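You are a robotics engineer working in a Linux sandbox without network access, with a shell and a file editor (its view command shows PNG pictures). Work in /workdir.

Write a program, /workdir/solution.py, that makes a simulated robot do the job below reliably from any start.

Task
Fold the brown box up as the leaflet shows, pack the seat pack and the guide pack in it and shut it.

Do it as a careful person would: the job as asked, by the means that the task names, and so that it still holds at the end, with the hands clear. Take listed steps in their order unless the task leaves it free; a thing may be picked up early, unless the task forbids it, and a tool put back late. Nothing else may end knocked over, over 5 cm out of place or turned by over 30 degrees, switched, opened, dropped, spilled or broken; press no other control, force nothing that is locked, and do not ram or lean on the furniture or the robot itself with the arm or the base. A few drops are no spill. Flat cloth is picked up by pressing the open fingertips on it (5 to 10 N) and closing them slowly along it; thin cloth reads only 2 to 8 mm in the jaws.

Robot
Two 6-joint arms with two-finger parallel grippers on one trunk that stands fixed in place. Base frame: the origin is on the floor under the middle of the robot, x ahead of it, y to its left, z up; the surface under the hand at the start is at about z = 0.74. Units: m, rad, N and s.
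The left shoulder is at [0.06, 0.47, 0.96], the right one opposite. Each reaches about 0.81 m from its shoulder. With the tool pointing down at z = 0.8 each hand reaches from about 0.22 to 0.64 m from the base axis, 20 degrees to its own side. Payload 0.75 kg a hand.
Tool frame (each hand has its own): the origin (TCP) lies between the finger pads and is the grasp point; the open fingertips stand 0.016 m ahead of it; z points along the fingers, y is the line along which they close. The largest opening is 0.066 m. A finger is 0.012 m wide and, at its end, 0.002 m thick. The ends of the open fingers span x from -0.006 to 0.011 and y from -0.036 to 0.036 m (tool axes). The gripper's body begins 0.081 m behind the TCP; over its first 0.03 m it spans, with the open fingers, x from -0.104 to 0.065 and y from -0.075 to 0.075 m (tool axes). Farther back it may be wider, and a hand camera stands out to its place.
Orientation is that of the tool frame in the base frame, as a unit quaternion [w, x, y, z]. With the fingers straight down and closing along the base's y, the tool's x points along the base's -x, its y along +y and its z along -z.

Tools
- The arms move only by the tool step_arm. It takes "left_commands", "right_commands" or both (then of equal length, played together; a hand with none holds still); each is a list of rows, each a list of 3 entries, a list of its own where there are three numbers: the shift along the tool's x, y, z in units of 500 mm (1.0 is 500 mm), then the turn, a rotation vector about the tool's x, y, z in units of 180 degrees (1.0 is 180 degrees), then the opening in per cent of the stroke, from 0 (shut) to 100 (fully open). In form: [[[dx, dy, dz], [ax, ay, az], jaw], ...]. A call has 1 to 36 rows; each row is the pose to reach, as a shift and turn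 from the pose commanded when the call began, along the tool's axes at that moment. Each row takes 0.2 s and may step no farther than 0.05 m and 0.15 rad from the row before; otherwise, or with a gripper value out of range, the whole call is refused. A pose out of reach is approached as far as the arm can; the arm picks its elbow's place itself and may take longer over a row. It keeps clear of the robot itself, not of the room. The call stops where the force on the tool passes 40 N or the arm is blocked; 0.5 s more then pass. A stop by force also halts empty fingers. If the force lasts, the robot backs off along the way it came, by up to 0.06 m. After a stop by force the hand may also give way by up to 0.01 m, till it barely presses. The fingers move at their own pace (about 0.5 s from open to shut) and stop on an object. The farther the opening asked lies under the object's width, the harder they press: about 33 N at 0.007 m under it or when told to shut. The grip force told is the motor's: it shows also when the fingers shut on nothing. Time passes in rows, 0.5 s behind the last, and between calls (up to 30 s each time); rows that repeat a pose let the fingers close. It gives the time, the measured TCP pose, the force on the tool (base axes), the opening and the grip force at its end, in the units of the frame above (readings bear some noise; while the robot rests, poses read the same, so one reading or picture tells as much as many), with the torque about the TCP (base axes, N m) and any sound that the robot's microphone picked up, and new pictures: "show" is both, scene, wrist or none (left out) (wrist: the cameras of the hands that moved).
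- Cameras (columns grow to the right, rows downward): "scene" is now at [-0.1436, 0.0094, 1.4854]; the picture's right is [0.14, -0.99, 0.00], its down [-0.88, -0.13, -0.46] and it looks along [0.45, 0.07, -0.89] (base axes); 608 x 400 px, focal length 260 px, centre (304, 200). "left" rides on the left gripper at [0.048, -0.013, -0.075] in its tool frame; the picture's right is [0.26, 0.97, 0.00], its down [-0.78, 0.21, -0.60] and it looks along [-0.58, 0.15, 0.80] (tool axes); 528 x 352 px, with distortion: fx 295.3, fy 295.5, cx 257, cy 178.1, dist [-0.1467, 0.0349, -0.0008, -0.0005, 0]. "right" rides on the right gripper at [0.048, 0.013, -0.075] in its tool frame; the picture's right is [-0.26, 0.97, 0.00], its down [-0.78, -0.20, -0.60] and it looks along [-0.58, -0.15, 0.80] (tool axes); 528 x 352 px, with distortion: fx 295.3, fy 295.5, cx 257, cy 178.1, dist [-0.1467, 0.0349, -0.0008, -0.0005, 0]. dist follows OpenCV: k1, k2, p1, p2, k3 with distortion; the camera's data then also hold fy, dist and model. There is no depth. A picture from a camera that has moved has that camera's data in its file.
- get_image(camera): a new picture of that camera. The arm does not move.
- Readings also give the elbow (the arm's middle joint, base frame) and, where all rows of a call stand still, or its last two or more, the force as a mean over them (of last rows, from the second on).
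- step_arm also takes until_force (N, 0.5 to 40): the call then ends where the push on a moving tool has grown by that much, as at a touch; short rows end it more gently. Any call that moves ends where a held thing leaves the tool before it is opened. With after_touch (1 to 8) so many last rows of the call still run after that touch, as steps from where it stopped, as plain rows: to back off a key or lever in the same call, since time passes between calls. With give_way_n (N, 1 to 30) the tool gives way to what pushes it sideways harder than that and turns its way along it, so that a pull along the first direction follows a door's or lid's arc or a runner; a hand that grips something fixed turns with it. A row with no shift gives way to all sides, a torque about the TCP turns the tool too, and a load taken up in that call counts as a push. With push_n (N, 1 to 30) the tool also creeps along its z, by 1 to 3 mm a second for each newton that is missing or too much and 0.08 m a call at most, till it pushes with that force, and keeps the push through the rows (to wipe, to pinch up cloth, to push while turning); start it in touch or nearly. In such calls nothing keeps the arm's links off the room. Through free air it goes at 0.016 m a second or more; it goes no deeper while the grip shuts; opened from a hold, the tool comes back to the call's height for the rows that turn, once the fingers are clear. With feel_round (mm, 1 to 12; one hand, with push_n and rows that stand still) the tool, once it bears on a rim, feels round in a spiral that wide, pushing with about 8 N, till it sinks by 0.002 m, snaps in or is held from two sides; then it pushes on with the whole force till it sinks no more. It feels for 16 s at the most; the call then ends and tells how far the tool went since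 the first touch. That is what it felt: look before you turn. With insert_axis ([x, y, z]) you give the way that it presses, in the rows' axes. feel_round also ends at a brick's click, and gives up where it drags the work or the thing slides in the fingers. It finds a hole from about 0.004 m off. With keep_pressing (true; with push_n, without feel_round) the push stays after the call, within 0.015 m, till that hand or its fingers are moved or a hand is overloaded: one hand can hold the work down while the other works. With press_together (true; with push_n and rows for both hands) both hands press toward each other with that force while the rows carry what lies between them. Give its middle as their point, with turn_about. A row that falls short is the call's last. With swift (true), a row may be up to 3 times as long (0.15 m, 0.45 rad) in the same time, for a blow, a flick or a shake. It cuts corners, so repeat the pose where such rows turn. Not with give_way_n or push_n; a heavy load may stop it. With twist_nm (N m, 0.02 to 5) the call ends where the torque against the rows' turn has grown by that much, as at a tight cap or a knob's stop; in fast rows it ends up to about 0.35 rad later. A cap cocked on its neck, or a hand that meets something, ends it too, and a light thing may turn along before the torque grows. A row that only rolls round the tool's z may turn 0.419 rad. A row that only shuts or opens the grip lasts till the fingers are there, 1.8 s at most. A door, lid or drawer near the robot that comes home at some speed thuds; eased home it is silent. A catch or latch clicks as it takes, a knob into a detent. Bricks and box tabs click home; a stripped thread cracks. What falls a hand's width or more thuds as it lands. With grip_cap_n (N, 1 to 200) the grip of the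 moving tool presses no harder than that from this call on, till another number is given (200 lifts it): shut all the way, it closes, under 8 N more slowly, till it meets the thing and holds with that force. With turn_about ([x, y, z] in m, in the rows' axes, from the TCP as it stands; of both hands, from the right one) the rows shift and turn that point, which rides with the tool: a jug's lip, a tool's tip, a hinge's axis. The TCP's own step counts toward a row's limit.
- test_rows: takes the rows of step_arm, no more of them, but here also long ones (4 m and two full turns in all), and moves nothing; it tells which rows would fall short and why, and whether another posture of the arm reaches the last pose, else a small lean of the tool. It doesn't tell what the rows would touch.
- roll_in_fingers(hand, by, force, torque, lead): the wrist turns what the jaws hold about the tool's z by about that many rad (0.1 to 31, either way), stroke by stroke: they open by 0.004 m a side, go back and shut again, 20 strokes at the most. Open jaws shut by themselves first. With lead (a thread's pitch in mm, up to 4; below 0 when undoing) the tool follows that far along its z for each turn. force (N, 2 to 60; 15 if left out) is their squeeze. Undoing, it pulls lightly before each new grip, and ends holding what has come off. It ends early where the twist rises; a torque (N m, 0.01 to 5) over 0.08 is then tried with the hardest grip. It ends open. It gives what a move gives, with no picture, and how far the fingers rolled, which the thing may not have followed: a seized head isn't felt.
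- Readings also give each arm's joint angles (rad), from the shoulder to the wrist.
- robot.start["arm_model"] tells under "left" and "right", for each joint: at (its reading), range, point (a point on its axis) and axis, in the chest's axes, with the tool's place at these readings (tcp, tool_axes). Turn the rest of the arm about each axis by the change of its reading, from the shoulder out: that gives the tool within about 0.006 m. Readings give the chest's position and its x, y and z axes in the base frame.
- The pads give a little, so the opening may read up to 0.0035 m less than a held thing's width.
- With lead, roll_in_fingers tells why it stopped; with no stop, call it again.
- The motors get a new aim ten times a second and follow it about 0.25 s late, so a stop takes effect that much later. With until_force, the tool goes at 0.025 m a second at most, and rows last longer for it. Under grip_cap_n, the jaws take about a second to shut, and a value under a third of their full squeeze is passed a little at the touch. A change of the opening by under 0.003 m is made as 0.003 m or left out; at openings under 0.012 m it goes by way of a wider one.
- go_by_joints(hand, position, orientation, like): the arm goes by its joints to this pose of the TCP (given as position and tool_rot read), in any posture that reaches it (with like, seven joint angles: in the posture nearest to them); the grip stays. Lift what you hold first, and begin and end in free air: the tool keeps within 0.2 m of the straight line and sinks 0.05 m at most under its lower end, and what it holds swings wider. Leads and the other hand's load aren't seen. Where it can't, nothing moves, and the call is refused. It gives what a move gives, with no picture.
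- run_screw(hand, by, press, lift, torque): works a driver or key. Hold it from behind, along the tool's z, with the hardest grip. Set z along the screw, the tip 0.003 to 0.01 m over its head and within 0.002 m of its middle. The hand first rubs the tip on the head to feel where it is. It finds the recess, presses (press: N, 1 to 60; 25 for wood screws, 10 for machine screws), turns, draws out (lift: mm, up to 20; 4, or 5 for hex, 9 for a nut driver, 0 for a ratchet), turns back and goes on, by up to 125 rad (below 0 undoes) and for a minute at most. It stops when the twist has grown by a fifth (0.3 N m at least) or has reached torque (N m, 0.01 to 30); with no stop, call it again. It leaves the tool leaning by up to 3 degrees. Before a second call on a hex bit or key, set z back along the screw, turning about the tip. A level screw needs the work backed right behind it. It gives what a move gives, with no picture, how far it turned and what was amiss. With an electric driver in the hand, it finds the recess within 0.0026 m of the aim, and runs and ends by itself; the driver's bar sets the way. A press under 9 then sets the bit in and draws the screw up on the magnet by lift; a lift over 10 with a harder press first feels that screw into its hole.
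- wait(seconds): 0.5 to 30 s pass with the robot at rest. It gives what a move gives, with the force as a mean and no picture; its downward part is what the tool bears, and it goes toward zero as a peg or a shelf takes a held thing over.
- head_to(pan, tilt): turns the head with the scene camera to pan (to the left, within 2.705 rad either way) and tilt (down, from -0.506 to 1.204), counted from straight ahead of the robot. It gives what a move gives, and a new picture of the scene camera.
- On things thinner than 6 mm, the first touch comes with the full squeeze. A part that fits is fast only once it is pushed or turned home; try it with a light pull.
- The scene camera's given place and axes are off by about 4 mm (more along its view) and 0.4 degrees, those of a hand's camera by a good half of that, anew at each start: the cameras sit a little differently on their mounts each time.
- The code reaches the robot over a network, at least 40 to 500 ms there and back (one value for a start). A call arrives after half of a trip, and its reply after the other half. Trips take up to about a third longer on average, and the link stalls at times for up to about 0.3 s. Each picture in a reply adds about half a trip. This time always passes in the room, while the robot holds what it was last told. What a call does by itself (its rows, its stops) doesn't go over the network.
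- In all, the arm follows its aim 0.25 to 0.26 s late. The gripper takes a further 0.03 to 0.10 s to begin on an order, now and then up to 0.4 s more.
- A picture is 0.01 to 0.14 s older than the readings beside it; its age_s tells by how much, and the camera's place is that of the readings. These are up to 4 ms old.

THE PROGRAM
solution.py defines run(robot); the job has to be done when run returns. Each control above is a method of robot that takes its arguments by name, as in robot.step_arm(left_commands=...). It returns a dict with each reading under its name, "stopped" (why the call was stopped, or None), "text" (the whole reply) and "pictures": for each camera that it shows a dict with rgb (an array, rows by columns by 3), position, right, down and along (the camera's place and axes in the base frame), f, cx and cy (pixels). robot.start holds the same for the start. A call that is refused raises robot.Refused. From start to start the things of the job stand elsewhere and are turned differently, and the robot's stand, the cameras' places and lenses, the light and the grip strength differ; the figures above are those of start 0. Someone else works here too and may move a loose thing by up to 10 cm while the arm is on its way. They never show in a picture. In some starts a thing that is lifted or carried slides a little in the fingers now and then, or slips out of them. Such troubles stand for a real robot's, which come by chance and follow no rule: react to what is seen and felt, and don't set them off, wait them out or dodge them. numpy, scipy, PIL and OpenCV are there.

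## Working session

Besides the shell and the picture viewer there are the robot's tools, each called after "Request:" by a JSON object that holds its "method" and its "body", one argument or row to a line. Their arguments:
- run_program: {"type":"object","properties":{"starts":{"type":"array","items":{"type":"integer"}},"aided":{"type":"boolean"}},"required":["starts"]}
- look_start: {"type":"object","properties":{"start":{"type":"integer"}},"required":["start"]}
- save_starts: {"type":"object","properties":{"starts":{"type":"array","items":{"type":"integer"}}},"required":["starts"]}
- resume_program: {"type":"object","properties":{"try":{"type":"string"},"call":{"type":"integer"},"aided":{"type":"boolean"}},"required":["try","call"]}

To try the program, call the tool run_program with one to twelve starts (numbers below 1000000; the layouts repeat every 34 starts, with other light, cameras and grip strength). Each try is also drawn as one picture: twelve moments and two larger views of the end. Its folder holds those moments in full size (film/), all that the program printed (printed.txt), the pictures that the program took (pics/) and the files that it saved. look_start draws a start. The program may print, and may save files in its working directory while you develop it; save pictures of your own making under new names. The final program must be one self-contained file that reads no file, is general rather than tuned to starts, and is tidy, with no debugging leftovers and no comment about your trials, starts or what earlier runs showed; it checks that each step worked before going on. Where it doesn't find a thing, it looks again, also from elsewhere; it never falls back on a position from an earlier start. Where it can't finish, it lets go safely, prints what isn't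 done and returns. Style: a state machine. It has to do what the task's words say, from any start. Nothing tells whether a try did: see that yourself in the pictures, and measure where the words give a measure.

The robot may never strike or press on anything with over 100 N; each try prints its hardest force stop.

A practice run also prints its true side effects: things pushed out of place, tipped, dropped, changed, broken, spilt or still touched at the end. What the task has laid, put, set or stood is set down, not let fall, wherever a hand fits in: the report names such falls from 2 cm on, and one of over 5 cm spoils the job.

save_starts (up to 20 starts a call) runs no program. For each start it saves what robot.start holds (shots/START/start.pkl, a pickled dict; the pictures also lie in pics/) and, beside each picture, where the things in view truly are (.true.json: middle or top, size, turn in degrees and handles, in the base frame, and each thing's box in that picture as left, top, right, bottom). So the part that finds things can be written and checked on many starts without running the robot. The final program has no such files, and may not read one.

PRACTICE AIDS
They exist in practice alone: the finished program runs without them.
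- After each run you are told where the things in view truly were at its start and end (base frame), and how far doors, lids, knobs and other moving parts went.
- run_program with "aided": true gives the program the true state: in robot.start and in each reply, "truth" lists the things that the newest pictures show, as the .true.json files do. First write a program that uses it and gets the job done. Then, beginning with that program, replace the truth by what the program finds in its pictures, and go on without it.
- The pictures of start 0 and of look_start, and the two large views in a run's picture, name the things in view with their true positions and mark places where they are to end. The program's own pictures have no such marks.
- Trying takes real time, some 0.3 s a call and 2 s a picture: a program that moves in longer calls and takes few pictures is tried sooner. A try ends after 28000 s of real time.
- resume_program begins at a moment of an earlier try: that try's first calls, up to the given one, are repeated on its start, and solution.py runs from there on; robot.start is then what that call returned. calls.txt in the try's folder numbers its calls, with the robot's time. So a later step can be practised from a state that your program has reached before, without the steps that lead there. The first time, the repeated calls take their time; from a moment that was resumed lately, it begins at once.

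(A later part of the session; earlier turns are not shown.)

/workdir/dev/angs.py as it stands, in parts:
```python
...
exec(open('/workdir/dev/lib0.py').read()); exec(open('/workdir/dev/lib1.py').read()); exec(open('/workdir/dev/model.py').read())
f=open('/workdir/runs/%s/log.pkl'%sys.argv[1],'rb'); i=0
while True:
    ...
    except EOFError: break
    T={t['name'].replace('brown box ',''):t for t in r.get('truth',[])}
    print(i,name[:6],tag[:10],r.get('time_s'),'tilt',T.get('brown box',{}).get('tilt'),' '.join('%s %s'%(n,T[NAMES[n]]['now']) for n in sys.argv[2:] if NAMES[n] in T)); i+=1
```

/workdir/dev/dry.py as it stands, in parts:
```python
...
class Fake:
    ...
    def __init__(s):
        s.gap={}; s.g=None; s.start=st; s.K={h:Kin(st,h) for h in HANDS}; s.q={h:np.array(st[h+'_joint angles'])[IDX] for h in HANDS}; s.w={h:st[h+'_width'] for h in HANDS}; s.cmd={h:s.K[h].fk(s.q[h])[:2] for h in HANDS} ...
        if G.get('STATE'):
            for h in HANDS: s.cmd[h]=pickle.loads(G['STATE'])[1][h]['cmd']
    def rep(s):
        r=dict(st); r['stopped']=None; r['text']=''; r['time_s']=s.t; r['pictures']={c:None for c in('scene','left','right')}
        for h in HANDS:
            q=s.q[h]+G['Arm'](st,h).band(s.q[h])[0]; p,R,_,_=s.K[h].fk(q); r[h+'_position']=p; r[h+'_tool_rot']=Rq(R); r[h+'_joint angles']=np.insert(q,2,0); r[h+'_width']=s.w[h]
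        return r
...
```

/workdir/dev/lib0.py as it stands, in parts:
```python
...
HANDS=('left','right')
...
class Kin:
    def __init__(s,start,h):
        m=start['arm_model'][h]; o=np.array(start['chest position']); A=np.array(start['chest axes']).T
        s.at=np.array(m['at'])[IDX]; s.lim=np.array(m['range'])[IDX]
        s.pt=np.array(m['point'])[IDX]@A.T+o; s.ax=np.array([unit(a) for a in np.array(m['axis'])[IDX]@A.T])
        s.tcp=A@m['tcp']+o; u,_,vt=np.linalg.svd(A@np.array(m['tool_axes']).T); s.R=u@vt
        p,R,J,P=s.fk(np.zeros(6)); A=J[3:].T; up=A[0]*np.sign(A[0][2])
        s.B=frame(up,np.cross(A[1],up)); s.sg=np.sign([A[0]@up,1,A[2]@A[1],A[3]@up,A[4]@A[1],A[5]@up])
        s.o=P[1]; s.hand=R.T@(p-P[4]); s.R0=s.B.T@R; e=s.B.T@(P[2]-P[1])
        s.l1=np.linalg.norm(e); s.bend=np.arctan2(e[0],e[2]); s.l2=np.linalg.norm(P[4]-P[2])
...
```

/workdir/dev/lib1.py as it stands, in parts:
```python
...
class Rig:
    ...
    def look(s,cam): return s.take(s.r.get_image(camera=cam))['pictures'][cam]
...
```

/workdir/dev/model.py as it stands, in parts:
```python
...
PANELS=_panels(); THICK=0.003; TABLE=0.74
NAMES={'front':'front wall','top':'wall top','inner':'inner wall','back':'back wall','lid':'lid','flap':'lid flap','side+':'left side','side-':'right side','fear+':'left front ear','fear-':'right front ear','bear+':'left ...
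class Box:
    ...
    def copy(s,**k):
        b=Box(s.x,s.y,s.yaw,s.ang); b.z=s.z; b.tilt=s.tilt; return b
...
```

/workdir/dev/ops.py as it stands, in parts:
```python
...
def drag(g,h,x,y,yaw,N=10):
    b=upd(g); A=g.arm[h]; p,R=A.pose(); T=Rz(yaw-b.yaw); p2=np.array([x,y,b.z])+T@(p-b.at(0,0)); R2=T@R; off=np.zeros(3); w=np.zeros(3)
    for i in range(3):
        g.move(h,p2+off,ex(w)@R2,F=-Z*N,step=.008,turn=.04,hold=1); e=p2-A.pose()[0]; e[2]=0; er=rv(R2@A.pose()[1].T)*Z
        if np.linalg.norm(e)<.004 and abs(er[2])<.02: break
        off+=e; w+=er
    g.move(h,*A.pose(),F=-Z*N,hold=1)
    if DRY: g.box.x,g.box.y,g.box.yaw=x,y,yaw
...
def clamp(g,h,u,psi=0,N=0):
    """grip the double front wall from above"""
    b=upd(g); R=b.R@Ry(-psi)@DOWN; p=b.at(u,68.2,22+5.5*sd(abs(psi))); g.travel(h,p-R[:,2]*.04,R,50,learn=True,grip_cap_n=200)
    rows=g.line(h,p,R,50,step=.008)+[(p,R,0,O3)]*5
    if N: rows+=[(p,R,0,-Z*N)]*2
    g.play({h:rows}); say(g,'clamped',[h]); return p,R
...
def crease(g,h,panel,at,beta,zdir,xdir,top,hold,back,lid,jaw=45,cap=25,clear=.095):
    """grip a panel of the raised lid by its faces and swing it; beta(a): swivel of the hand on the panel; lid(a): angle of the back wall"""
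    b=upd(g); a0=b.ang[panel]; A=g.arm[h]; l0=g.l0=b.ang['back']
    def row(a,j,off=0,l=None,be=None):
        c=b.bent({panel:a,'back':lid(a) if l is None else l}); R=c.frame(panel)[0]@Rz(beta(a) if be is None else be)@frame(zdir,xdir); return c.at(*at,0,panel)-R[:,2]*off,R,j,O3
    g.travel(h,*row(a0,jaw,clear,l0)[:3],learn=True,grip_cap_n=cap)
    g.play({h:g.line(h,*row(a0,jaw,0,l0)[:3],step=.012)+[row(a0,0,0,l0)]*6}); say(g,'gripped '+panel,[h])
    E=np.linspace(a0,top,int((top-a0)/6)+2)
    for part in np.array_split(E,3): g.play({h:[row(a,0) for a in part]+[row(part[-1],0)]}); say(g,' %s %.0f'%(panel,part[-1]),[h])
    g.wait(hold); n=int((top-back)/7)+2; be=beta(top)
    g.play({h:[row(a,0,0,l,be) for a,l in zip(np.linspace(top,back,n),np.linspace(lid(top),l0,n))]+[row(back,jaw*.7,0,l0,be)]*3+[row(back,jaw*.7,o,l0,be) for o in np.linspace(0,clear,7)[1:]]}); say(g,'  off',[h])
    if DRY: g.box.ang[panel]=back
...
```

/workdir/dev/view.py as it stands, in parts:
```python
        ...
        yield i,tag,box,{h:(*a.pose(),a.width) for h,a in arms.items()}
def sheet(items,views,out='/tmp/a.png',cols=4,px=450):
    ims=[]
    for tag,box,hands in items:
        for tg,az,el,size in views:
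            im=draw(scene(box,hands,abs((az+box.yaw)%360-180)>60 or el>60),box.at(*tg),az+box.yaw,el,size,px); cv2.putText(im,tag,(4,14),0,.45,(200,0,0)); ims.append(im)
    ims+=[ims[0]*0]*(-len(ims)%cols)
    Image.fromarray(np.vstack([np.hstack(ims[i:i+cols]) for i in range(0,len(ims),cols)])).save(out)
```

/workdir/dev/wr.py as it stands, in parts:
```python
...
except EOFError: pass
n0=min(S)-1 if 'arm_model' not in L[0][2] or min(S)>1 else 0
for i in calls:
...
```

```bash
mkdir -p /workdir/src; cd /workdir; cat > src/a_base.py <<'E'
"""Fold the brown box as the leaflet shows, pack the seat pack and the guide pack in it and shut it.

Poses in the base frame are in metres. Places on the box are in millimetres, in its own axes as
it lies flat: u across, v from the lid toward the front wall, w up. Angles are in degrees.
"""
import copy
import re

import cv2
import numpy as np
from scipy.spatial.transform import Rotation

LEFT, RIGHT = HANDS = ('left', 'right')
X, Y, Z = np.eye(3)
FREE = np.zeros(3)
TABLE = 0.74
CARD = 0.003


class Trouble(Exception):
    """A step did not go as it should."""


# ---------------------------------------------------------------- geometry

def sind(angle):
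    return np.sin(np.radians(angle))


def cosd(angle):
    return np.cos(np.radians(angle))


def polar(angle):
    return np.array([cosd(angle), sind(angle)])


def wrap(angle, half_turn=np.pi):
    return (angle + half_turn) % (2 * half_turn) - half_turn


def norm(vector):
    return float(np.linalg.norm(vector))


def unit(vector):
    return np.array(vector, float) / norm(vector)


def turned(rotvec):
    return cv2.Rodrigues(np.array(rotvec, float))[0]


def rotvec(R):
    return Rotation.from_matrix(R).as_rotvec()


def spin(axis, angle):
    return turned(np.array(axis) * np.radians(angle))


def axes(z, x):
    """The frame whose z lies along z and whose x lies nearest to x."""
    z = unit(z)
    x = unit(np.array(x, float) - z * np.dot(x, z))
    return np.column_stack([x, np.cross(z, x), z])


def orthonormal(columns):
    u, _, vt = np.linalg.svd(np.array(columns, float).T)
    return u @ vt


def cuboid(xs, ys, zs):
    return np.array([(x, y, z) for x in xs for y in ys for z in zs], float)


def steps(first, last, size):
    """Even steps of at most this size, without the first value."""
    count = int(np.max(np.abs(np.subtract(last, first)) / size)) + 1
    return np.linspace(first, last, count + 1)[1:]


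DOWN = axes(-Z, -X)


# ---------------------------------------------------------------- the things

def panel(parent, pivot, axis, outline, thick=CARD):
    """A flat convex piece that turns about a crease in its parent."""
    ring = np.c_[outline, np.zeros(len(outline))] * 1e-3
    return dict(parent=parent, pivot=np.array([*pivot, 0]) * 1e-3, axis=np.array([*axis, 0.]),
                corners=np.r_[ring + Z * thick / 2, ring - Z * thick / 2])


def both_sides(half):
    return half + [(-u, v) for u, v in half[::-1]]


def blank_panels():
    """The cut of the blank. Names end in + or - for the side of u."""
    cut = {
        'base': panel(None, (0, 0), (1, 0), both_sides([(81.5, -71.6), (81.5, 71.6)])),
        'front': panel('base', (0, 71.6), (1, 0), both_sides([(82.5, 71.6), (82.5, 114.6)])),
        'top': panel('front', (0, 114.6), (1, 0), both_sides([(78.9, 114.6), (78.5, 121.4)])),
        'inner': panel('top', (0, 121.4), (1, 0), both_sides([(78.5, 121.4), (76.1, 162.5)])),
        'back': panel('base', (0, -71.6), (-1, 0), both_sides([(81.1, -114.5), (81.1, -71.6)])),
        'lid': panel('back', (0, -114.5), (-1, 0), both_sides([(77.5, -247.6), (77, -114.5)])),
        'flap': panel('lid', (0, -247.6), (-1, 0), both_sides([(60.3, -282.1), (72.2, -247.6)])),
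    }
    for s, end in ((1, '+'), (-1, '-')):
        def own(outline):
            return [(s * u, v) for u, v in outline]
        cut['side' + end] = panel('base', (s * 81.5, 0), (0, -s), own(
            [(81.5, -68.2), (124.5, -68.2), (124.5, 68.2), (81.5, 68.2)]))
        cut['front ear' + end] = panel('side' + end, (0, 68.2), (1, 0), own(
            [(84.7, 68.2), (122.5, 68.2), (122.5, 103.1), (112.7, 123.1), (84.7, 123.1)]))
        cut['back ear' + end] = panel('side' + end, (0, -68.2), (-1, 0), own(
            [(84.7, -119.3), (112.3, -119.3), (122.5, -99.3), (122.5, -68.2), (84.7, -68.2)]))
        cut['wing' + end] = panel('lid', (s * 77, 0), (0, -s), own(
            [(77, -241), (111.6, -227.4), (111.6, -160.1), (104.3, -145.5), (97.1, -134.6),
             (88.8, -125.7), (77, -121.5)]))
    return cut


class Thing:
    """The place of a thing and the angles of its creases. Its tint is 1 if it is warmer in
    colour than the table, -1 if it is colder."""

    def __init__(self, name, panels, tint):
        self.name, self.panels, self.tint = name, panels, tint
        self.size = np.ptp(panels['base']['corners'], axis=0)
        self.keys = ['x', 'y', 'z', 'yaw'] + [key for key in panels if key != 'base']
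        self.state = dict.fromkeys(self.keys, 0.)
        self.state['z'] = TABLE + self.size[2] / 2

    def __getitem__(self, key):
        return self.state[key]

    def but(self, changes):
        other = copy.copy(self)
        other.state = {**self.state, **changes}
        return other

    def placed(self, x, y, yaw):
        return self.but(dict(x=x, y=y, yaw=yaw))

    @property
    def R(self):
        return spin(Z, self['yaw'])

    @property
    def middle(self):
        return np.array([self['x'], self['y'], self['z']])

    def frame(self, name):
        piece = self.panels[name]
        if piece['parent'] is None:
            return self.R, self.middle
        R, origin = self.frame(piece['parent'])
        bend = spin(piece['axis'], self[name])
        return R @ bend, origin + R @ (piece['pivot'] - bend @ piece['pivot'])

    def at(self, u, v, w=0, on='base'):
        R, origin = self.frame(on)
        return origin + R @ np.array([u, v, w]) * 1e-3

    def local(self, point):
        return (point - self.middle) @ self.R * 1e3

    def solids(self):
        frames = {name: self.frame(name) for name in self.panels}
        return {name: self.panels[name]['corners'] @ R.T + origin for name, (R, origin) in frames.items()}

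    def corners(self):
        return np.vstack(list(self.solids().values()))

    def carries(self, crease, name):
        return name is not None and (name == crease or self.carries(crease, self.panels[name]['parent']))


def pack(name, length, width, height, tint):
    outline = both_sides([(length / 2, -width / 2), (length / 2, width / 2)])
    return Thing(name, {'base': panel(None, (0, 0), (1, 0), outline, height * 1e-3)}, tint)

E
cat > src/b_arm.py <<'E'

# ---------------------------------------------------------------- the arms

JOINTS = [0, 1, 3, 4, 5, 6]                                # readings that belong to real joints
STIFFNESS = np.array([135., 215., 220., 30., 68., 20.])    # of the joints, N m per rad
STICKING = np.array([1, .2, .5, 1, 1, 1])                  # share of their friction met while pressing
TIP = np.array([0.003, 0, 0.0172])                         # middle of the fingertips in the tool frame
FINGER = [(0, (-6, 5), (0, 2)), (-48, (-21, 14), (3, 23)), (-70, (-31, 24), (5, 27)), (-97, (-25, 15), (6, 27))]


def wrench(force):
    return np.r_[force, np.zeros(6 - len(force))]


def opening(gap):
    """Per cent of the stroke that leaves this many millimetres between the fingertips."""
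    return float(np.clip((gap - 2) / .66, 0, 100))


class Chain:
    """Forward and inverse kinematics of one arm."""

    def __init__(self, start, hand):
        model = start['arm_model'][hand]
        chest, A = np.array(start['chest position']), np.array(start['chest axes']).T
        self.zero, self.limits = np.array(model['at'])[JOINTS], np.array(model['range'])[JOINTS]
        self.points = np.array(model['point'])[JOINTS] @ A.T + chest
        self.axes = np.array([unit(axis) for axis in np.array(model['axis'])[JOINTS] @ A.T])
        self.tcp, self.tool = A @ model['tcp'] + chest, orthonormal(np.array(model['tool_axes']) @ A.T)
        p, R, points, axis = self.forward(np.zeros(6))
        up = axis[0] * np.sign(axis[0][2])
        self.mount = axes(up, np.cross(axis[1], up))
        self.signs = np.sign([axis[0] @ up, 1, axis[2] @ axis[1], axis[3] @ up, axis[4] @ axis[1], axis[5] @ up])
        self.shoulder, self.hand, self.rest = points[1], R.T @ (p - points[4]), self.mount.T @ R
        elbow = self.mount.T @ (points[2] - points[1])
        self.upper, self.fore = norm(elbow), norm(points[4] - points[2])
        self.bend = np.arctan2(elbow[0], elbow[2])

    def forward(self, q):
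        """The TCP's pose, and a point on each joint's axis and that axis."""
        R, t, points, axis = np.eye(3), np.zeros(3), [], []
        for point, direction, angle in zip(self.points, self.axes, q - self.zero):
            points.append(R @ point + t)
            axis.append(R @ direction)
            turn = turned(axis[-1] * angle)
            R, t = turn @ R, turn @ (t - points[-1]) + points[-1]
        return R @ self.tcp + t, R @ self.tool, np.array(points), np.array(axis)

    def jacobian(self, q, offset=FREE):
        p, R, points, axis = self.forward(q)
        return np.vstack([np.cross(axis, p + R @ offset - points).T, axis.T])

    def inverse(self, p, R, near=None):
        """Joint angles for a pose of the TCP, and by how much they miss it."""
        wrist = self.mount.T @ (p - R @ self.hand - self.shoulder)
        a, b = self.upper, self.fore
        d = min(norm(wrist), a + b)
        pan, slope = np.arctan2(wrist[1], wrist[0]), np.arctan2(np.hypot(*wrist[:2]), wrist[2])
        upper = slope - np.arccos(np.clip((a * a + d * d - b * b) / (2 * a * d), -1, 1))
        fore = slope + np.arccos(np.clip((b * b + d * d - a * a) / (2 * b * d), -1, 1))
        M = turned(-Y * fore) @ turned(-Z * pan) @ self.mount.T @ R @ self.rest.T
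        twist, pitch, roll = np.arctan2(M[1, 2], M[0, 2]), np.arccos(np.clip(M[2, 2], -1, 1)), np.arctan2(M[2, 1], -M[2, 0])
        options = [wrap(np.array([pan, upper - self.bend, fore - upper + self.bend, twist + flip, pitch * sign, roll + flip]))
                   * self.signs for flip, sign in ((0, 1), (np.pi, -1))]
        if near is None:
            q = min(options, key=lambda c: abs(c[3]) + 9 * (abs(c[5]) > 3))
        else:
            q = min(options, key=lambda c: np.abs(wrap(c - near)).sum())
        beyond = np.maximum(np.maximum(self.limits[:, 0] - q, q - self.limits[:, 1]), 0).sum()
        return q, norm(wrist) - d + .2 * beyond


class Arm:
    """One arm: its readings, its last command, and how both differ from where its fingertips are."""

    def __init__(self, start, hand):
        self.hand, self.chain = hand, Chain(start, hand)
        self.offset = np.zeros(6)                                   # true joint angles less their readings
        self.low = np.radians([-.25, 0, -.2, -.3, -.3, -.4])        # how far the joints rest from their aims
        self.high = np.radians([.25, .5, .8, .3, .35, .4])
        self.read(start)
        self.jaw = 100.
        self.settle()

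    def read(self, reply):
        hand = self.hand
        w, x, y, z = reply[hand + '_tool_rot']
        self.reading = np.array(reply[hand + '_position']), Rotation.from_quat([x, y, z, w]).as_matrix()
        self.width = reply[hand + '_width'] * 1e3
        q = np.array(reply[hand + '_joint angles'])[JOINTS]
        p, R = self.chain.forward(q)[:2]
        weight = np.repeat([1e4, 7e2], 3)
        error = np.r_[self.reading[0] - p, rotvec(self.reading[1] @ R.T)]
        A = np.vstack([self.chain.jacobian(q) * weight[:, None], np.eye(6) * 1e3])
        self.q = q + np.linalg.lstsq(A, np.r_[weight * error, np.zeros(6)], rcond=None)[0]

    def settle(self):
        """Take the measured pose as the commanded one, as the robot does after a stop."""
        self.command, self.goal, self.drag, self.force = self.reading, self.q, np.zeros(6), np.zeros(6)

    def pose(self, q=None):
        """Where the fingertips truly are."""
        p, R = self.chain.forward((self.q if q is None else q) + self.offset)[:2]
        return p + R @ TIP, R

    def aim(self):
        return self.pose(self.goal)

    def solve(self, p, R, near=None):
        q, miss = self.chain.inverse(p - R @ TIP, R, None if near is None else near + self.offset)
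        return q - self.offset, miss

    def reach(self, p, R, near=None):
        q, miss = self.solve(p, R, near)
        if miss > 1e-3:
            raise Trouble('the %s hand cannot reach %s' % (self.hand, p.round(3)))
        return q

    def margin(self, poses):
        """How far (rad) a path keeps from the joints' limits and from a stretched wrist."""
        q, worst = None, 1.
        for p, R in poses:
            last, (q, miss) = q, self.solve(p, R, q)
            room = np.minimum(q - self.chain.limits[:, 0], self.chain.limits[:, 1] - q).min()
            jump = 0 if last is None else np.abs(q - last).max()
            worst = min(worst, room - 20 * miss, abs(q[4]) - .15, 2 - jump)
        return worst

    def slack(self, q):
        """Middle and half width of the lag that sag and friction leave in each joint."""
        chain, high = self.chain, self.high.copy()
        high[1] += .077 * (chain.upper * np.sin(q[1] + chain.bend) + chain.fore * np.sin(q[1] + q[2]))
        return (self.low + high) / 2, (high - self.low) / 2

    def commands(self, rows):
        """The TCP commands that bring the fingertips through these rows with their forces."""
        q, out = self.goal if self.force.any() else self.q, []
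        for p, R, jaw, force in rows:
            last, q = q, self.reach(p, R, q)
            if force[2] < -7:
                self.drag = np.clip((q - last) / np.radians(.3), -1, 1) * STICKING
            else:
                self.drag = np.clip(self.drag + (q - last) / np.radians(.12), -1, 1)
            middle, half = self.slack(q)
            spring = self.chain.jacobian(q + self.offset, TIP).T @ wrench(force) / STIFFNESS
            out.append((*self.chain.forward(q - middle + self.drag * half + spring)[:2], jaw))
        self.goal, self.force = q, wrench(rows[-1][3])
        return out

    def learn(self, before):
        """After a move through free air, note how far each joint that moved has lagged."""
        middle, half = self.slack(self.q)
        lag = self.q - self.chain.inverse(*self.command, self.q)[0] - middle + self.drag * half
        moved = (self.goal - before) * self.drag > np.radians(.6)
        for j in np.flatnonzero(moved & (np.abs(self.drag) == 1)):
            if j not in (3, 5) or abs(self.q[4]) > .5:
                (self.low if self.drag[j] > 0 else self.high)[j] += .3 * np.clip(lag[j], -.005, .005)

    def solids(self):
        """The hand's parts as convex solids in the base frame."""
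        half, camera = self.width / 2, 13 if self.hand == RIGHT else -13
        parts = [np.vstack([cuboid(xs, [s * (half + y) for y in ys], [z]) for z, xs, ys in FINGER[i:i + 2]])
                 for s in (1, -1) for i in range(3)]
        parts += [cuboid((-34, 24), (-75, 75), (-130, -97)), cuboid((-109, -30), (-24, 24), (-158, -106)),
                  cuboid((-35, 25), (-27, 27), (-235, -130)), cuboid((24, 60), (camera - 11, camera + 11), (-102, -82))]
        p, R = self.pose()
        return [part @ R.T * 1e-3 + p for part in parts]

    def links(self):
        points, block = self.chain.forward(self.q + self.offset)[2], cuboid(*[(-.035, .035)] * 3)
        return [np.r_[block + points[i], block + points[j]] for i, j in ((1, 2), (2, 4))]

E
cat > src/d_sight.py <<'E'

# ---------------------------------------------------------------- seeing

NEAR = 0.02                                                # nothing nearer to a camera is drawn


def sample(image, pixels):
    flat = np.asarray(pixels, np.float32).reshape(len(pixels), -1, 2)
    return cv2.remap(image, flat[..., 0], flat[..., 1], cv2.INTER_LINEAR).reshape(pixels.shape[:-1])


class View:
    """One picture, freed of its distortion, and the place of the camera that took it."""

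    def __init__(self, camera, picture, arm=None):
        self.camera, self.arm, self.f = camera, arm, picture['f']
        self.given = np.array(picture['position'], float), orthonormal([picture[k] for k in ('right', 'down', 'along')])
        self.origin, self.R = self.given
        rgb = np.asarray(picture['rgb'])
        rim = 24 if 'dist' in picture else 0
        self.shape = rgb.shape[0] + 2 * rim, rgb.shape[1] + 2 * rim
        self.centre = np.array([picture['cx'], picture['cy']]) + rim
        lens = np.array([[self.f, 0, picture['cx']], [0, picture.get('fy', self.f), picture['cy']], [0, 0, 1]])
        ideal = np.array([[self.f, 0, self.centre[0]], [0, self.f, self.centre[1]], [0, 0, 1]])
        maps = cv2.initUndistortRectifyMap(lens, np.array(picture.get('dist', [0] * 5), float), None, ideal,
                                           self.shape[::-1], cv2.CV_32FC1)
        colour = cv2.remap(cv2.GaussianBlur(rgb.astype(np.float32), (0, 0), .6), *maps, cv2.INTER_LINEAR)
        tone = np.log((colour + 10) / (285 - colour))      # undoes the paling of bright colours
        self.warmth = (tone @ [1, -.6, -.4]).astype(np.float32)
        self.green = (tone @ [-.5, 1, -.5]).astype(np.float32)
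        self.light = colour.mean(2)
        self.inside = cv2.erode(cv2.remap(np.ones(rgb.shape[:2], np.uint8), *maps, cv2.INTER_NEAREST),
                                np.ones((5, 5)), borderValue=0) > 0
        self.dark = self.light < .45 * np.percentile(self.light[self.inside], 85)
        if arm:
            self.q = arm.q

    def place(self, mount, offset=None):
        """Put the camera where errors of its mount and of the arm's joints take it."""
        origin, R = self.given
        if self.arm:
            p0, R0 = self.arm.chain.forward(self.q)[:2]
            p1, R1, self.joint_points, self.joint_axes = self.arm.chain.forward(self.q + offset)
            origin, R = p1 + R1 @ R0.T @ (origin - p0), R1 @ R0.T @ R
        self.origin, self.R = origin + R @ mount[:3], R @ turned(mount[3:])

    def project(self, points):
        seen = (points - self.origin) @ self.R
        return self.f * seen[..., :2] / np.maximum(seen[..., 2:], 1e-3) + self.centre

    def hull(self, solid):
        """The corners of a convex solid that make its outline in the picture, in order."""
        depth = (solid - self.origin) @ self.R[:, 2] - NEAR
        ahead = depth > 0
        if not ahead.any():
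            return solid[:0]
        if not ahead.all():
            share = (depth[ahead, None] / (depth[ahead, None] - depth[~ahead]))[..., None]
            solid = np.r_[solid[ahead], (solid[ahead, None] * (1 - share) + solid[~ahead] * share).reshape(-1, 3)]
        return solid[cv2.convexHull(self.project(solid).astype(np.float32), returnPoints=False).ravel()]

    def fill(self, hulls):
        mask = np.zeros(self.shape, np.uint8)
        for hull in hulls:
            if len(hull):
                cv2.fillConvexPoly(mask, np.round(self.project(hull) * 4).astype(np.int32), 1, shift=2)
        return mask

    def mask(self, solids, grow=0):
        mask = self.fill([self.hull(solid) for solid in solids])
        return cv2.dilate(mask, np.ones((2 * grow + 1,) * 2)) > 0

    def classify(self, thing, hidden, around):
        """Score each pixel from 1, coloured like the thing, to -1; 0 is for what tells nothing."""
        known = self.inside & ~hidden
        values = self.warmth[known & around & ~self.dark]
        if len(values) < 200:
            self.score = np.zeros(self.shape, np.float32)
            return
        low, high = np.percentile(values, [10, 97])
        for _ in range(4):
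            cut = max((low + high) / 2, low + .22)
            low = np.median(values[values <= cut])
            high = np.median(values[values > cut]) if (values > cut).sum() > 20 else low + .7
        half = np.clip((high - low) / 2, .22, .55) if thing.tint > 0 else .35
        score = np.clip(thing.tint * (self.warmth - low) / half - 1, -1, 1)
        shade = cv2.morphologyEx((self.dark & (score < 0)).astype(np.uint8), cv2.MORPH_OPEN, np.ones((5, 5)))
        self.score = (score * (known & (cv2.dilate(shade, np.ones((5, 5))) == 0))).astype(np.float32)

    def outline(self, thing):
        """Points along the thing's outline: their panel, place, pixel and outward normal."""
        hulls = {name: self.hull(solid) for name, solid in thing.solids().items()}
        self.covered = self.fill(hulls.values())
        start, end = np.vstack(list(hulls.values())), np.vstack([np.roll(h, -1, 0) for h in hulls.values()])
        owner = np.repeat(np.arange(len(hulls)), [len(h) for h in hulls.values()])
        count = (np.linalg.norm(end - start, axis=1) / .005).astype(int)
        edge = np.repeat(np.arange(len(count)), count)
        share = (np.arange(len(edge)) - np.repeat(np.cumsum(count) - count, count) + .5) / count[edge]
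        points = start[edge] + (end - start)[edge] * share[:, None]
        pixels, along = self.project(points), (self.project(end) - self.project(start))[edge]
        normals = along[:, ::-1] * [1, -1] / np.maximum(np.linalg.norm(along, axis=1), 1e-6)[:, None]
        keep = (pixels > 3).all(1) & (pixels < np.array(self.shape[::-1]) - 4).all(1)
        beside = np.round(pixels[keep] + 2.2 * normals[keep]).astype(int)
        keep[keep] = self.covered[beside[:, 1], beside[:, 0]] == 0
        return owner[edge][keep], points[keep], pixels[keep], normals[keep]

    def edges(self, pixels, normals, radius):
        """How far out along each normal the thing's colour ends, and how clearly."""
        pitch = max(radius / 8, .5)
        reach, side = int(round(radius / pitch)), max(3, int(round(2 / pitch)))
        line = np.arange(-reach - side + .5, reach + side) * pitch
        image = self.score if pitch < 1.5 else cv2.blur(self.score, (int(pitch) | 1,) * 2)
        profile = sample(image, pixels[:, None] + line[:, None] * normals[:, None])
        sums = np.c_[np.zeros(len(pixels)), np.cumsum(profile, 1)]
        means = (sums[:, side:] - sums[:, :-side]) / side
        inner, outer = means[:, :-side], means[:, side:]
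        shifts = np.arange(-reach, reach + 1) * pitch
        step = (inner - outer) / 2 * ((inner > .15) & (outer < -.1))
        best = np.argmax(step * (1 - .3 * (shifts / radius) ** 2), 1)
        rows = np.arange(len(best))
        window = best[:, None] + np.arange(2 * side)
        top, bottom = profile[rows, best][:, None], profile[rows, best + 2 * side - 1][:, None]
        share = np.clip((profile[rows[:, None], window] - bottom) / np.maximum(top - bottom, .3), 0, 1)
        known = np.abs(profile[:, reach:reach + 2 * side]).min(1) > 0
        return shifts[best] + (share.sum(1) - side) * pitch, step[rows, best], known


class Sight:
    """A Kalman filter over the things, the joints' offsets and the cameras' mounts.

    It fits the things' outlines to pictures. Each arm also has small offsets that hold only
    for the posture of its last look."""

    OFFSETS = np.radians([.8, .8, .8, 2.5, 1.5, 3.])
    POSTURE = np.radians([.1, .1, .15, .4, .3, .4])

    def __init__(self, arms, things):
        self.arms, self.things = arms, things
        spread = {('mount', 'scene'): np.repeat([.005, .008], 3)}
        for hand in HANDS:
            spread['mount', hand] = np.repeat([.0025, .004], 3)
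            spread['offsets', hand], spread['posture', hand] = self.OFFSETS, self.POSTURE
        for thing in things:
            spread[thing.name] = np.r_[.01, .01, .0005, 5., np.full(len(thing.keys) - 4, .1)]
        ends = np.cumsum([len(values) for values in spread.values()])
        self.index = {key: np.arange(end - len(values), end) for (key, values), end in zip(spread.items(), ends)}
        self.P = np.diag(np.concatenate(list(spread.values())) ** 2)
        self.x = np.zeros(len(self.P))
        self.known = []

    def forget(self, index, spread):
        self.P[index, :] = self.P[:, index] = 0
        self.P[index, index] = np.square(spread)

    def loosen(self, thing, shift=0., turn=0., creases=()):
        """The thing may have moved, and these creases may have any angle within their spreads."""
        index = self.index[thing.name]
        self.P[index[[0, 1, 3]], index[[0, 1, 3]]] += np.square([shift, shift, turn])
        for name, spread in dict(creases).items():
            self.forget(index[thing.keys.index(name)], spread)

    def spread(self, thing, key):
        i = self.index[thing.name][thing.keys.index(key)]
        return self.P[i, i] ** .5

    def joint_offsets(self, x, hand):
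        return x[self.index['offsets', hand]] + x[self.index['posture', hand]]

    def arrange(self, x, thing, views):
        for view in views:
            view.place(x[self.index['mount', view.camera]], self.joint_offsets(x, view.camera) if view.arm else None)
        return thing.but(dict(zip(thing.keys, x[self.index[thing.name]])))

    def slopes(self, thing, view, owner, points, pixels, normals):
        """How far each outline point moves along its normal, in pixels, with each unknown."""
        depth = (points - view.origin) @ view.R[:, 2]
        push = np.c_[normals * view.f, -((pixels - view.centre) * normals).sum(1)] / depth[:, None] @ view.R.T
        moment = np.cross(points, push)

        def about(pivot, axis):
            return moment @ axis - push @ np.cross(axis, pivot)
        J, index = np.zeros((len(points), len(self.x))), self.index[thing.name]
        J[:, index[:3]], J[:, index[3]] = push, np.radians(about(thing.middle, Z))
        for i, crease in zip(index[4:], thing.keys[4:]):
            (R, origin), piece = thing.frame(crease), thing.panels[crease]
            carried = np.array([thing.carries(crease, name) for name in thing.panels])[owner]
            J[:, i] = np.radians(about(origin + R @ piece['pivot'], R @ piece['axis'])) * carried
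        J[:, self.index['mount', view.camera]] = -np.c_[push @ view.R, (moment - np.cross(view.origin, push)) @ view.R]
        if view.arm:
            joints = -np.column_stack([about(*joint) for joint in zip(view.joint_points, view.joint_axes)])
            J[:, self.index['offsets', view.camera]] = J[:, self.index['posture', view.camera]] = joints
        return J, view.f / depth * 1e-3

    def descend(self, thing, views, prior, x):
        """Fit the outline from one first guess, from wide searches to narrow ones."""
        information, P = np.linalg.inv(self.P), self.P
        for widest in (40, 28, 20, 14, 10, 7, 5, 4, 3, 3):
            now, H, g, fits = self.arrange(x, thing, views), information.copy(), information @ (prior - x), []
            for view in views:
                owner, points, pixels, normals = view.outline(now)
                if len(points) < 4:
                    continue
                J, scale = self.slopes(now, view, owner, points, pixels, normals)
                radius = np.clip(2.5 * np.sqrt(np.percentile(((J @ self.P) * J).sum(1), 80)), 3, widest)
                miss, clear, known = view.edges(pixels, normals, radius)
                noise = np.hypot(.3 + radius / 15, .5 * scale)
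                weight = np.clip(2 * clear - .3, 0, 1) / (1 + (miss / (.25 * radius + noise)) ** 2) ** 2 / (3 * noise ** 2)
                H += (J.T * weight) @ J
                g += J.T @ (weight * miss)
                fits += list(((clear > .3) & (np.abs(miss) < 1 + 1.5 * scale))[known])
            P = np.linalg.inv(H)
            x = x + P @ g
        now, cover = self.arrange(x, thing, views), 0.
        for view in views:
            view.outline(now)
            cover += (view.score * view.covered).sum() * (norm(now.middle - view.origin) / view.f * 1e3) ** 2
        return dict(x=x, P=P, merit=cover - 10 * (x - prior) @ information @ (x - prior),
                    support=np.mean(fits) if len(fits) > 12 else 0., count=len(fits))

    def prepare(self, thing, views, margin=25):
        """Mask what may hide the thing or be taken for it, and score the pixels."""
        self.x[self.index[thing.name]] = [thing[key] for key in thing.keys]
        self.arrange(self.x, thing, views)
        others = [solid for other in self.known if other is not thing for solid in other.solids().values()]
        for view in views:
            robot = [solid for arm in self.arms.values()
                     for solid in (arm.solids()[:6] if arm is view.arm else arm.solids() + arm.links())]
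            hidden = view.mask(robot, 4 if view.arm else 2) | view.mask(others, 3 if view.arm else 1)
            view.classify(thing, hidden, view.mask(thing.solids().values(), margin))

    def fit(self, thing, views, guesses=({},), least=.6):
        """Update all from these views. Tells whether the thing's outline was found in them."""
        for view in views:
            if view.arm:
                self.x[self.index['posture', view.camera]] = 0
                self.forget(self.index['posture', view.camera], self.POSTURE)
        self.prepare(thing, views)
        trials = []
        for guess in guesses:
            x = self.x.copy()
            x[self.index[thing.name]] = [thing.but(guess)[key] for key in thing.keys]
            trials.append(self.descend(thing, views, self.x, x))
        self.last = best = max(trials, key=lambda trial: trial['merit'])
        if best['support'] < least:
            return False
        self.x, self.P = best['x'], (best['P'] + best['P'].T) / 2
        thing.state = self.arrange(self.x, thing, views).state
        for hand, arm in self.arms.items():
            arm.offset = self.joint_offsets(self.x, hand)
        return True

E
cat > dev/vt.py <<'E'
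"""helpers for offline vision tests"""
import sys,pickle,json,glob,time,os
from PIL import Image
for f in ('a_base','b_arm','d_sight'): exec(compile(open('/workdir/src/%s.py'%f).read(),f,'exec'))
np.set_printoptions(suppress=True,linewidth=200,precision=2)
NAMES={'front':'front wall','top':'wall top','inner':'inner wall','back':'back wall','lid':'lid','flap':'lid flap','side+':'left side','side-':'right side','front ear+':'left front ear','front ear-':'right front ear','back ear+':'left back ear','back ear-':'right back ear','wing+':'left lid wing','wing-':'right lid wing'}
def loadlog(d):
    out=[]
    with open(d+'/log.pkl','rb') as f:
        while True:
            try: out.append(pickle.load(f))
            except EOFError: return out
def true_box(truth,box):
    T={t['name'].replace('brown box ',''):t for t in truth}
    if 'brown box' not in T: return box
    b=T['brown box']; out=box.placed(b['centre'][0],b['centre'][1],b['yaw']-180).but({k:T[n]['now'] for k,n in NAMES.items() if n in T}).but({'z':.7415})
    A=[];B=[]
    for k,n in NAMES.items():
        if n in T and k in('front','back','side+','side-'): A.append(box.panels[k]['pivot']); B.append(T[n]['pivot'])
    if len(A)>=3:
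        A=np.array(A+[[0,0,0]]);B=np.array(B+[b['centre']]); R=Rotation.align_vectors(B-B.mean(0),A-A.mean(0))[0].as_matrix(); t=B.mean(0)-R@A.mean(0)
        y=np.degrees(np.arctan2(R[1,0],R[0,0])); out=out.placed(t[0],t[1],out['yaw']+np.clip(wrap(y-out['yaw'],180),-.5,.5))
    return out.but({'yaw':wrap(out['yaw'],180)})
def overlay(view,thing,rgb=None):
    s=view.score; base=np.dstack([view.light]*3)*.7; base[...,0]+=np.maximum(s,0)*70; base[...,1]+=np.maximum(-s,0)*50; base[...,2]+=(s==0)*70
    im=np.clip(base,0,255).astype(np.uint8).copy(); o,P,px,n=view.outline(thing)
    if len(P)>3:
        miss,clear,known=view.edges(px,n,3)
        for p,m,c,k in zip(px,miss,clear,known): cv2.circle(im,tuple(np.round(p*16).astype(int).tolist()),14,(255,255,0) if c>.3 and abs(m)<2 else (255,0,255) if k else (0,0,0),-1,cv2.LINE_AA,4)
    return im
def sheet(ims,cols=3,out='/tmp/a.png',scale=1):
    H=max(i.shape[0] for i in ims); W=max(i.shape[1] for i in ims); ims=[np.pad(i,((0,H-i.shape[0]),(0,W-i.shape[1]),(0,0))) for i in ims]; ims+=[ims[0]*0]*(-len(ims)%cols)
    im=np.vstack([np.hstack(ims[i:i+cols]) for i in range(0,len(ims),cols)]); Image.fromarray(cv2.resize(im,None,fx=scale,fy=scale,interpolation=cv2.INTER_AREA)).save(out)
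E
cat > /tmp/t1.py <<'E'
exec(open('/workdir/dev/vt.py').read())
L=loadlog('/workdir/runs/006_start17'); st=L[0][2]; arms={h:Arm(st,h) for h in HANDS}; box=Thing('box',blank_panels(),1); S=Sight(arms,[box])
tb=true_box(st['truth'],box); box.state=dict(tb.state); box.state['x']+=.004; box.state['yaw']+=1; ims=[]
def show(tag,ok,v): print(tag,ok,'%.2f'%S.last['support'],S.last['count'],'dpos',((box.middle-tb.middle)*1e3).round(1),'%.2f'%(box['yaw']-tb['yaw']),np.degrees(v.arm.offset) if v.arm else '','%.2fs'%(time.time()-t0))
t0=time.time(); v=View('scene',st['pictures']['scene']); show('scene',S.fit(box,[v]),v); ims.append(overlay(v,box))
for name,k,r,tag in L:
    if 'left_position' in r:
        for a in arms.values(): a.read(r)
    if name=='get_image':
        h=k['camera']; t0=time.time(); v=View(h,r['pictures'][h],arms.get(h)); ok=S.fit(box,[v]); show(h,ok,v); ims.append(overlay(v,S.arrange(S.last['x'],box,[v])))
for h in HANDS: print(h,np.degrees(S.x[S.index['offsets',h]]),S.x[S.index['mount',h]]*1e3)
print({h:np.degrees(v[:6]) for h,v in pickle.load(open('/workdir/dev/cal17.pkl','rb')).items()})
sheet(ims[:3]+ims[7:10],3)
E
python3 /tmp/t1.py
```

```text
scene True 1.00 251 dpos [ 1.4 -1.9  0.1] 0.43  0.06s
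left True 0.76 148 dpos [0.7 3.3 0.1] 0.54 [ 0.4   0.08  0.   -1.97  0.45 -2.16] 0.07s
left True 0.91 141 dpos [0.6 4.1 0.1] 0.57 [ 0.47  0.11  0.02 -1.8   0.46 -1.85] 0.07s
left True 0.93 137 dpos [0.5 4.3 0. ] 0.56 [ 0.43  0.1   0.04 -1.97  0.72 -1.87] 0.07s
left True 0.98 103 dpos [0.5 4.1 0. ] 0.56 [ 0.44  0.09 -0.02 -1.93  0.59 -1.99] 0.07s
left True 0.94 123 dpos [0.4 4.3 0. ] 0.55 [ 0.41  0.15  0.06 -1.93  0.58 -2.13] 0.07s
left True 0.94 140 dpos [0.1 4.5 0. ] 0.56 [ 0.38  0.13  0.   -1.98  0.69 -1.84] 0.07s
left True 0.94 132 dpos [0.1 4.5 0. ] 0.56 [ 0.4   0.13  0.01 -1.99  0.63 -2.03] 0.07s
right True 0.87 198 dpos [1.3 5.4 0.1] 0.66 [-0.01  0.02 -0.13  1.07 -1.43  2.86] 0.07s
right True 0.95 139 dpos [0.8 5.  0.1] 0.63 [ 0.02  0.02 -0.22  1.44 -1.41  2.92] 0.07s
right True 0.95 153 dpos [1.  5.1 0.1] 0.67 [ 0.15  0.01 -0.11  1.36 -1.27  2.94] 0.07s
right True 0.99 101 dpos [0.9 5.1 0.1] 0.54 [ 0.15  0.05 -0.43  1.26 -0.98  2.83] 0.07s
right False 0.00 96 dpos [0.9 5.1 0.1] 0.54 [ 0.15  0.05 -0.43  1.26 -0.98  2.83] 0.07s
right True 0.91 105 dpos [1.1 5.3 0.1] 0.55 [ 0.12  0.05 -0.36  1.23 -0.96  3.  ] 0.07s
right True 0.97 113 dpos [1.  5.3 0.1] 0.54 [ 0.13  0.05 -0.38  1.29 -1.02  2.95] 0.07s
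left [ 0.29  0.09  0.05 -1.94  0.63 -2.13] [-0.58  0.53 -0.51 -0.26 -1.49 -0.76]
right [ 0.12  0.05 -0.38  1.25 -1.04  3.02] [-0.16  0.51  1.86 -0.3   2.02  1.93]
{'left': array([ 0.64,  0.74, -0.71, -1.98,  0.57, -2.44]), 'right': array([-0.02, -0.46,  0.52,  1.28, -1.13,  3.54])}
```

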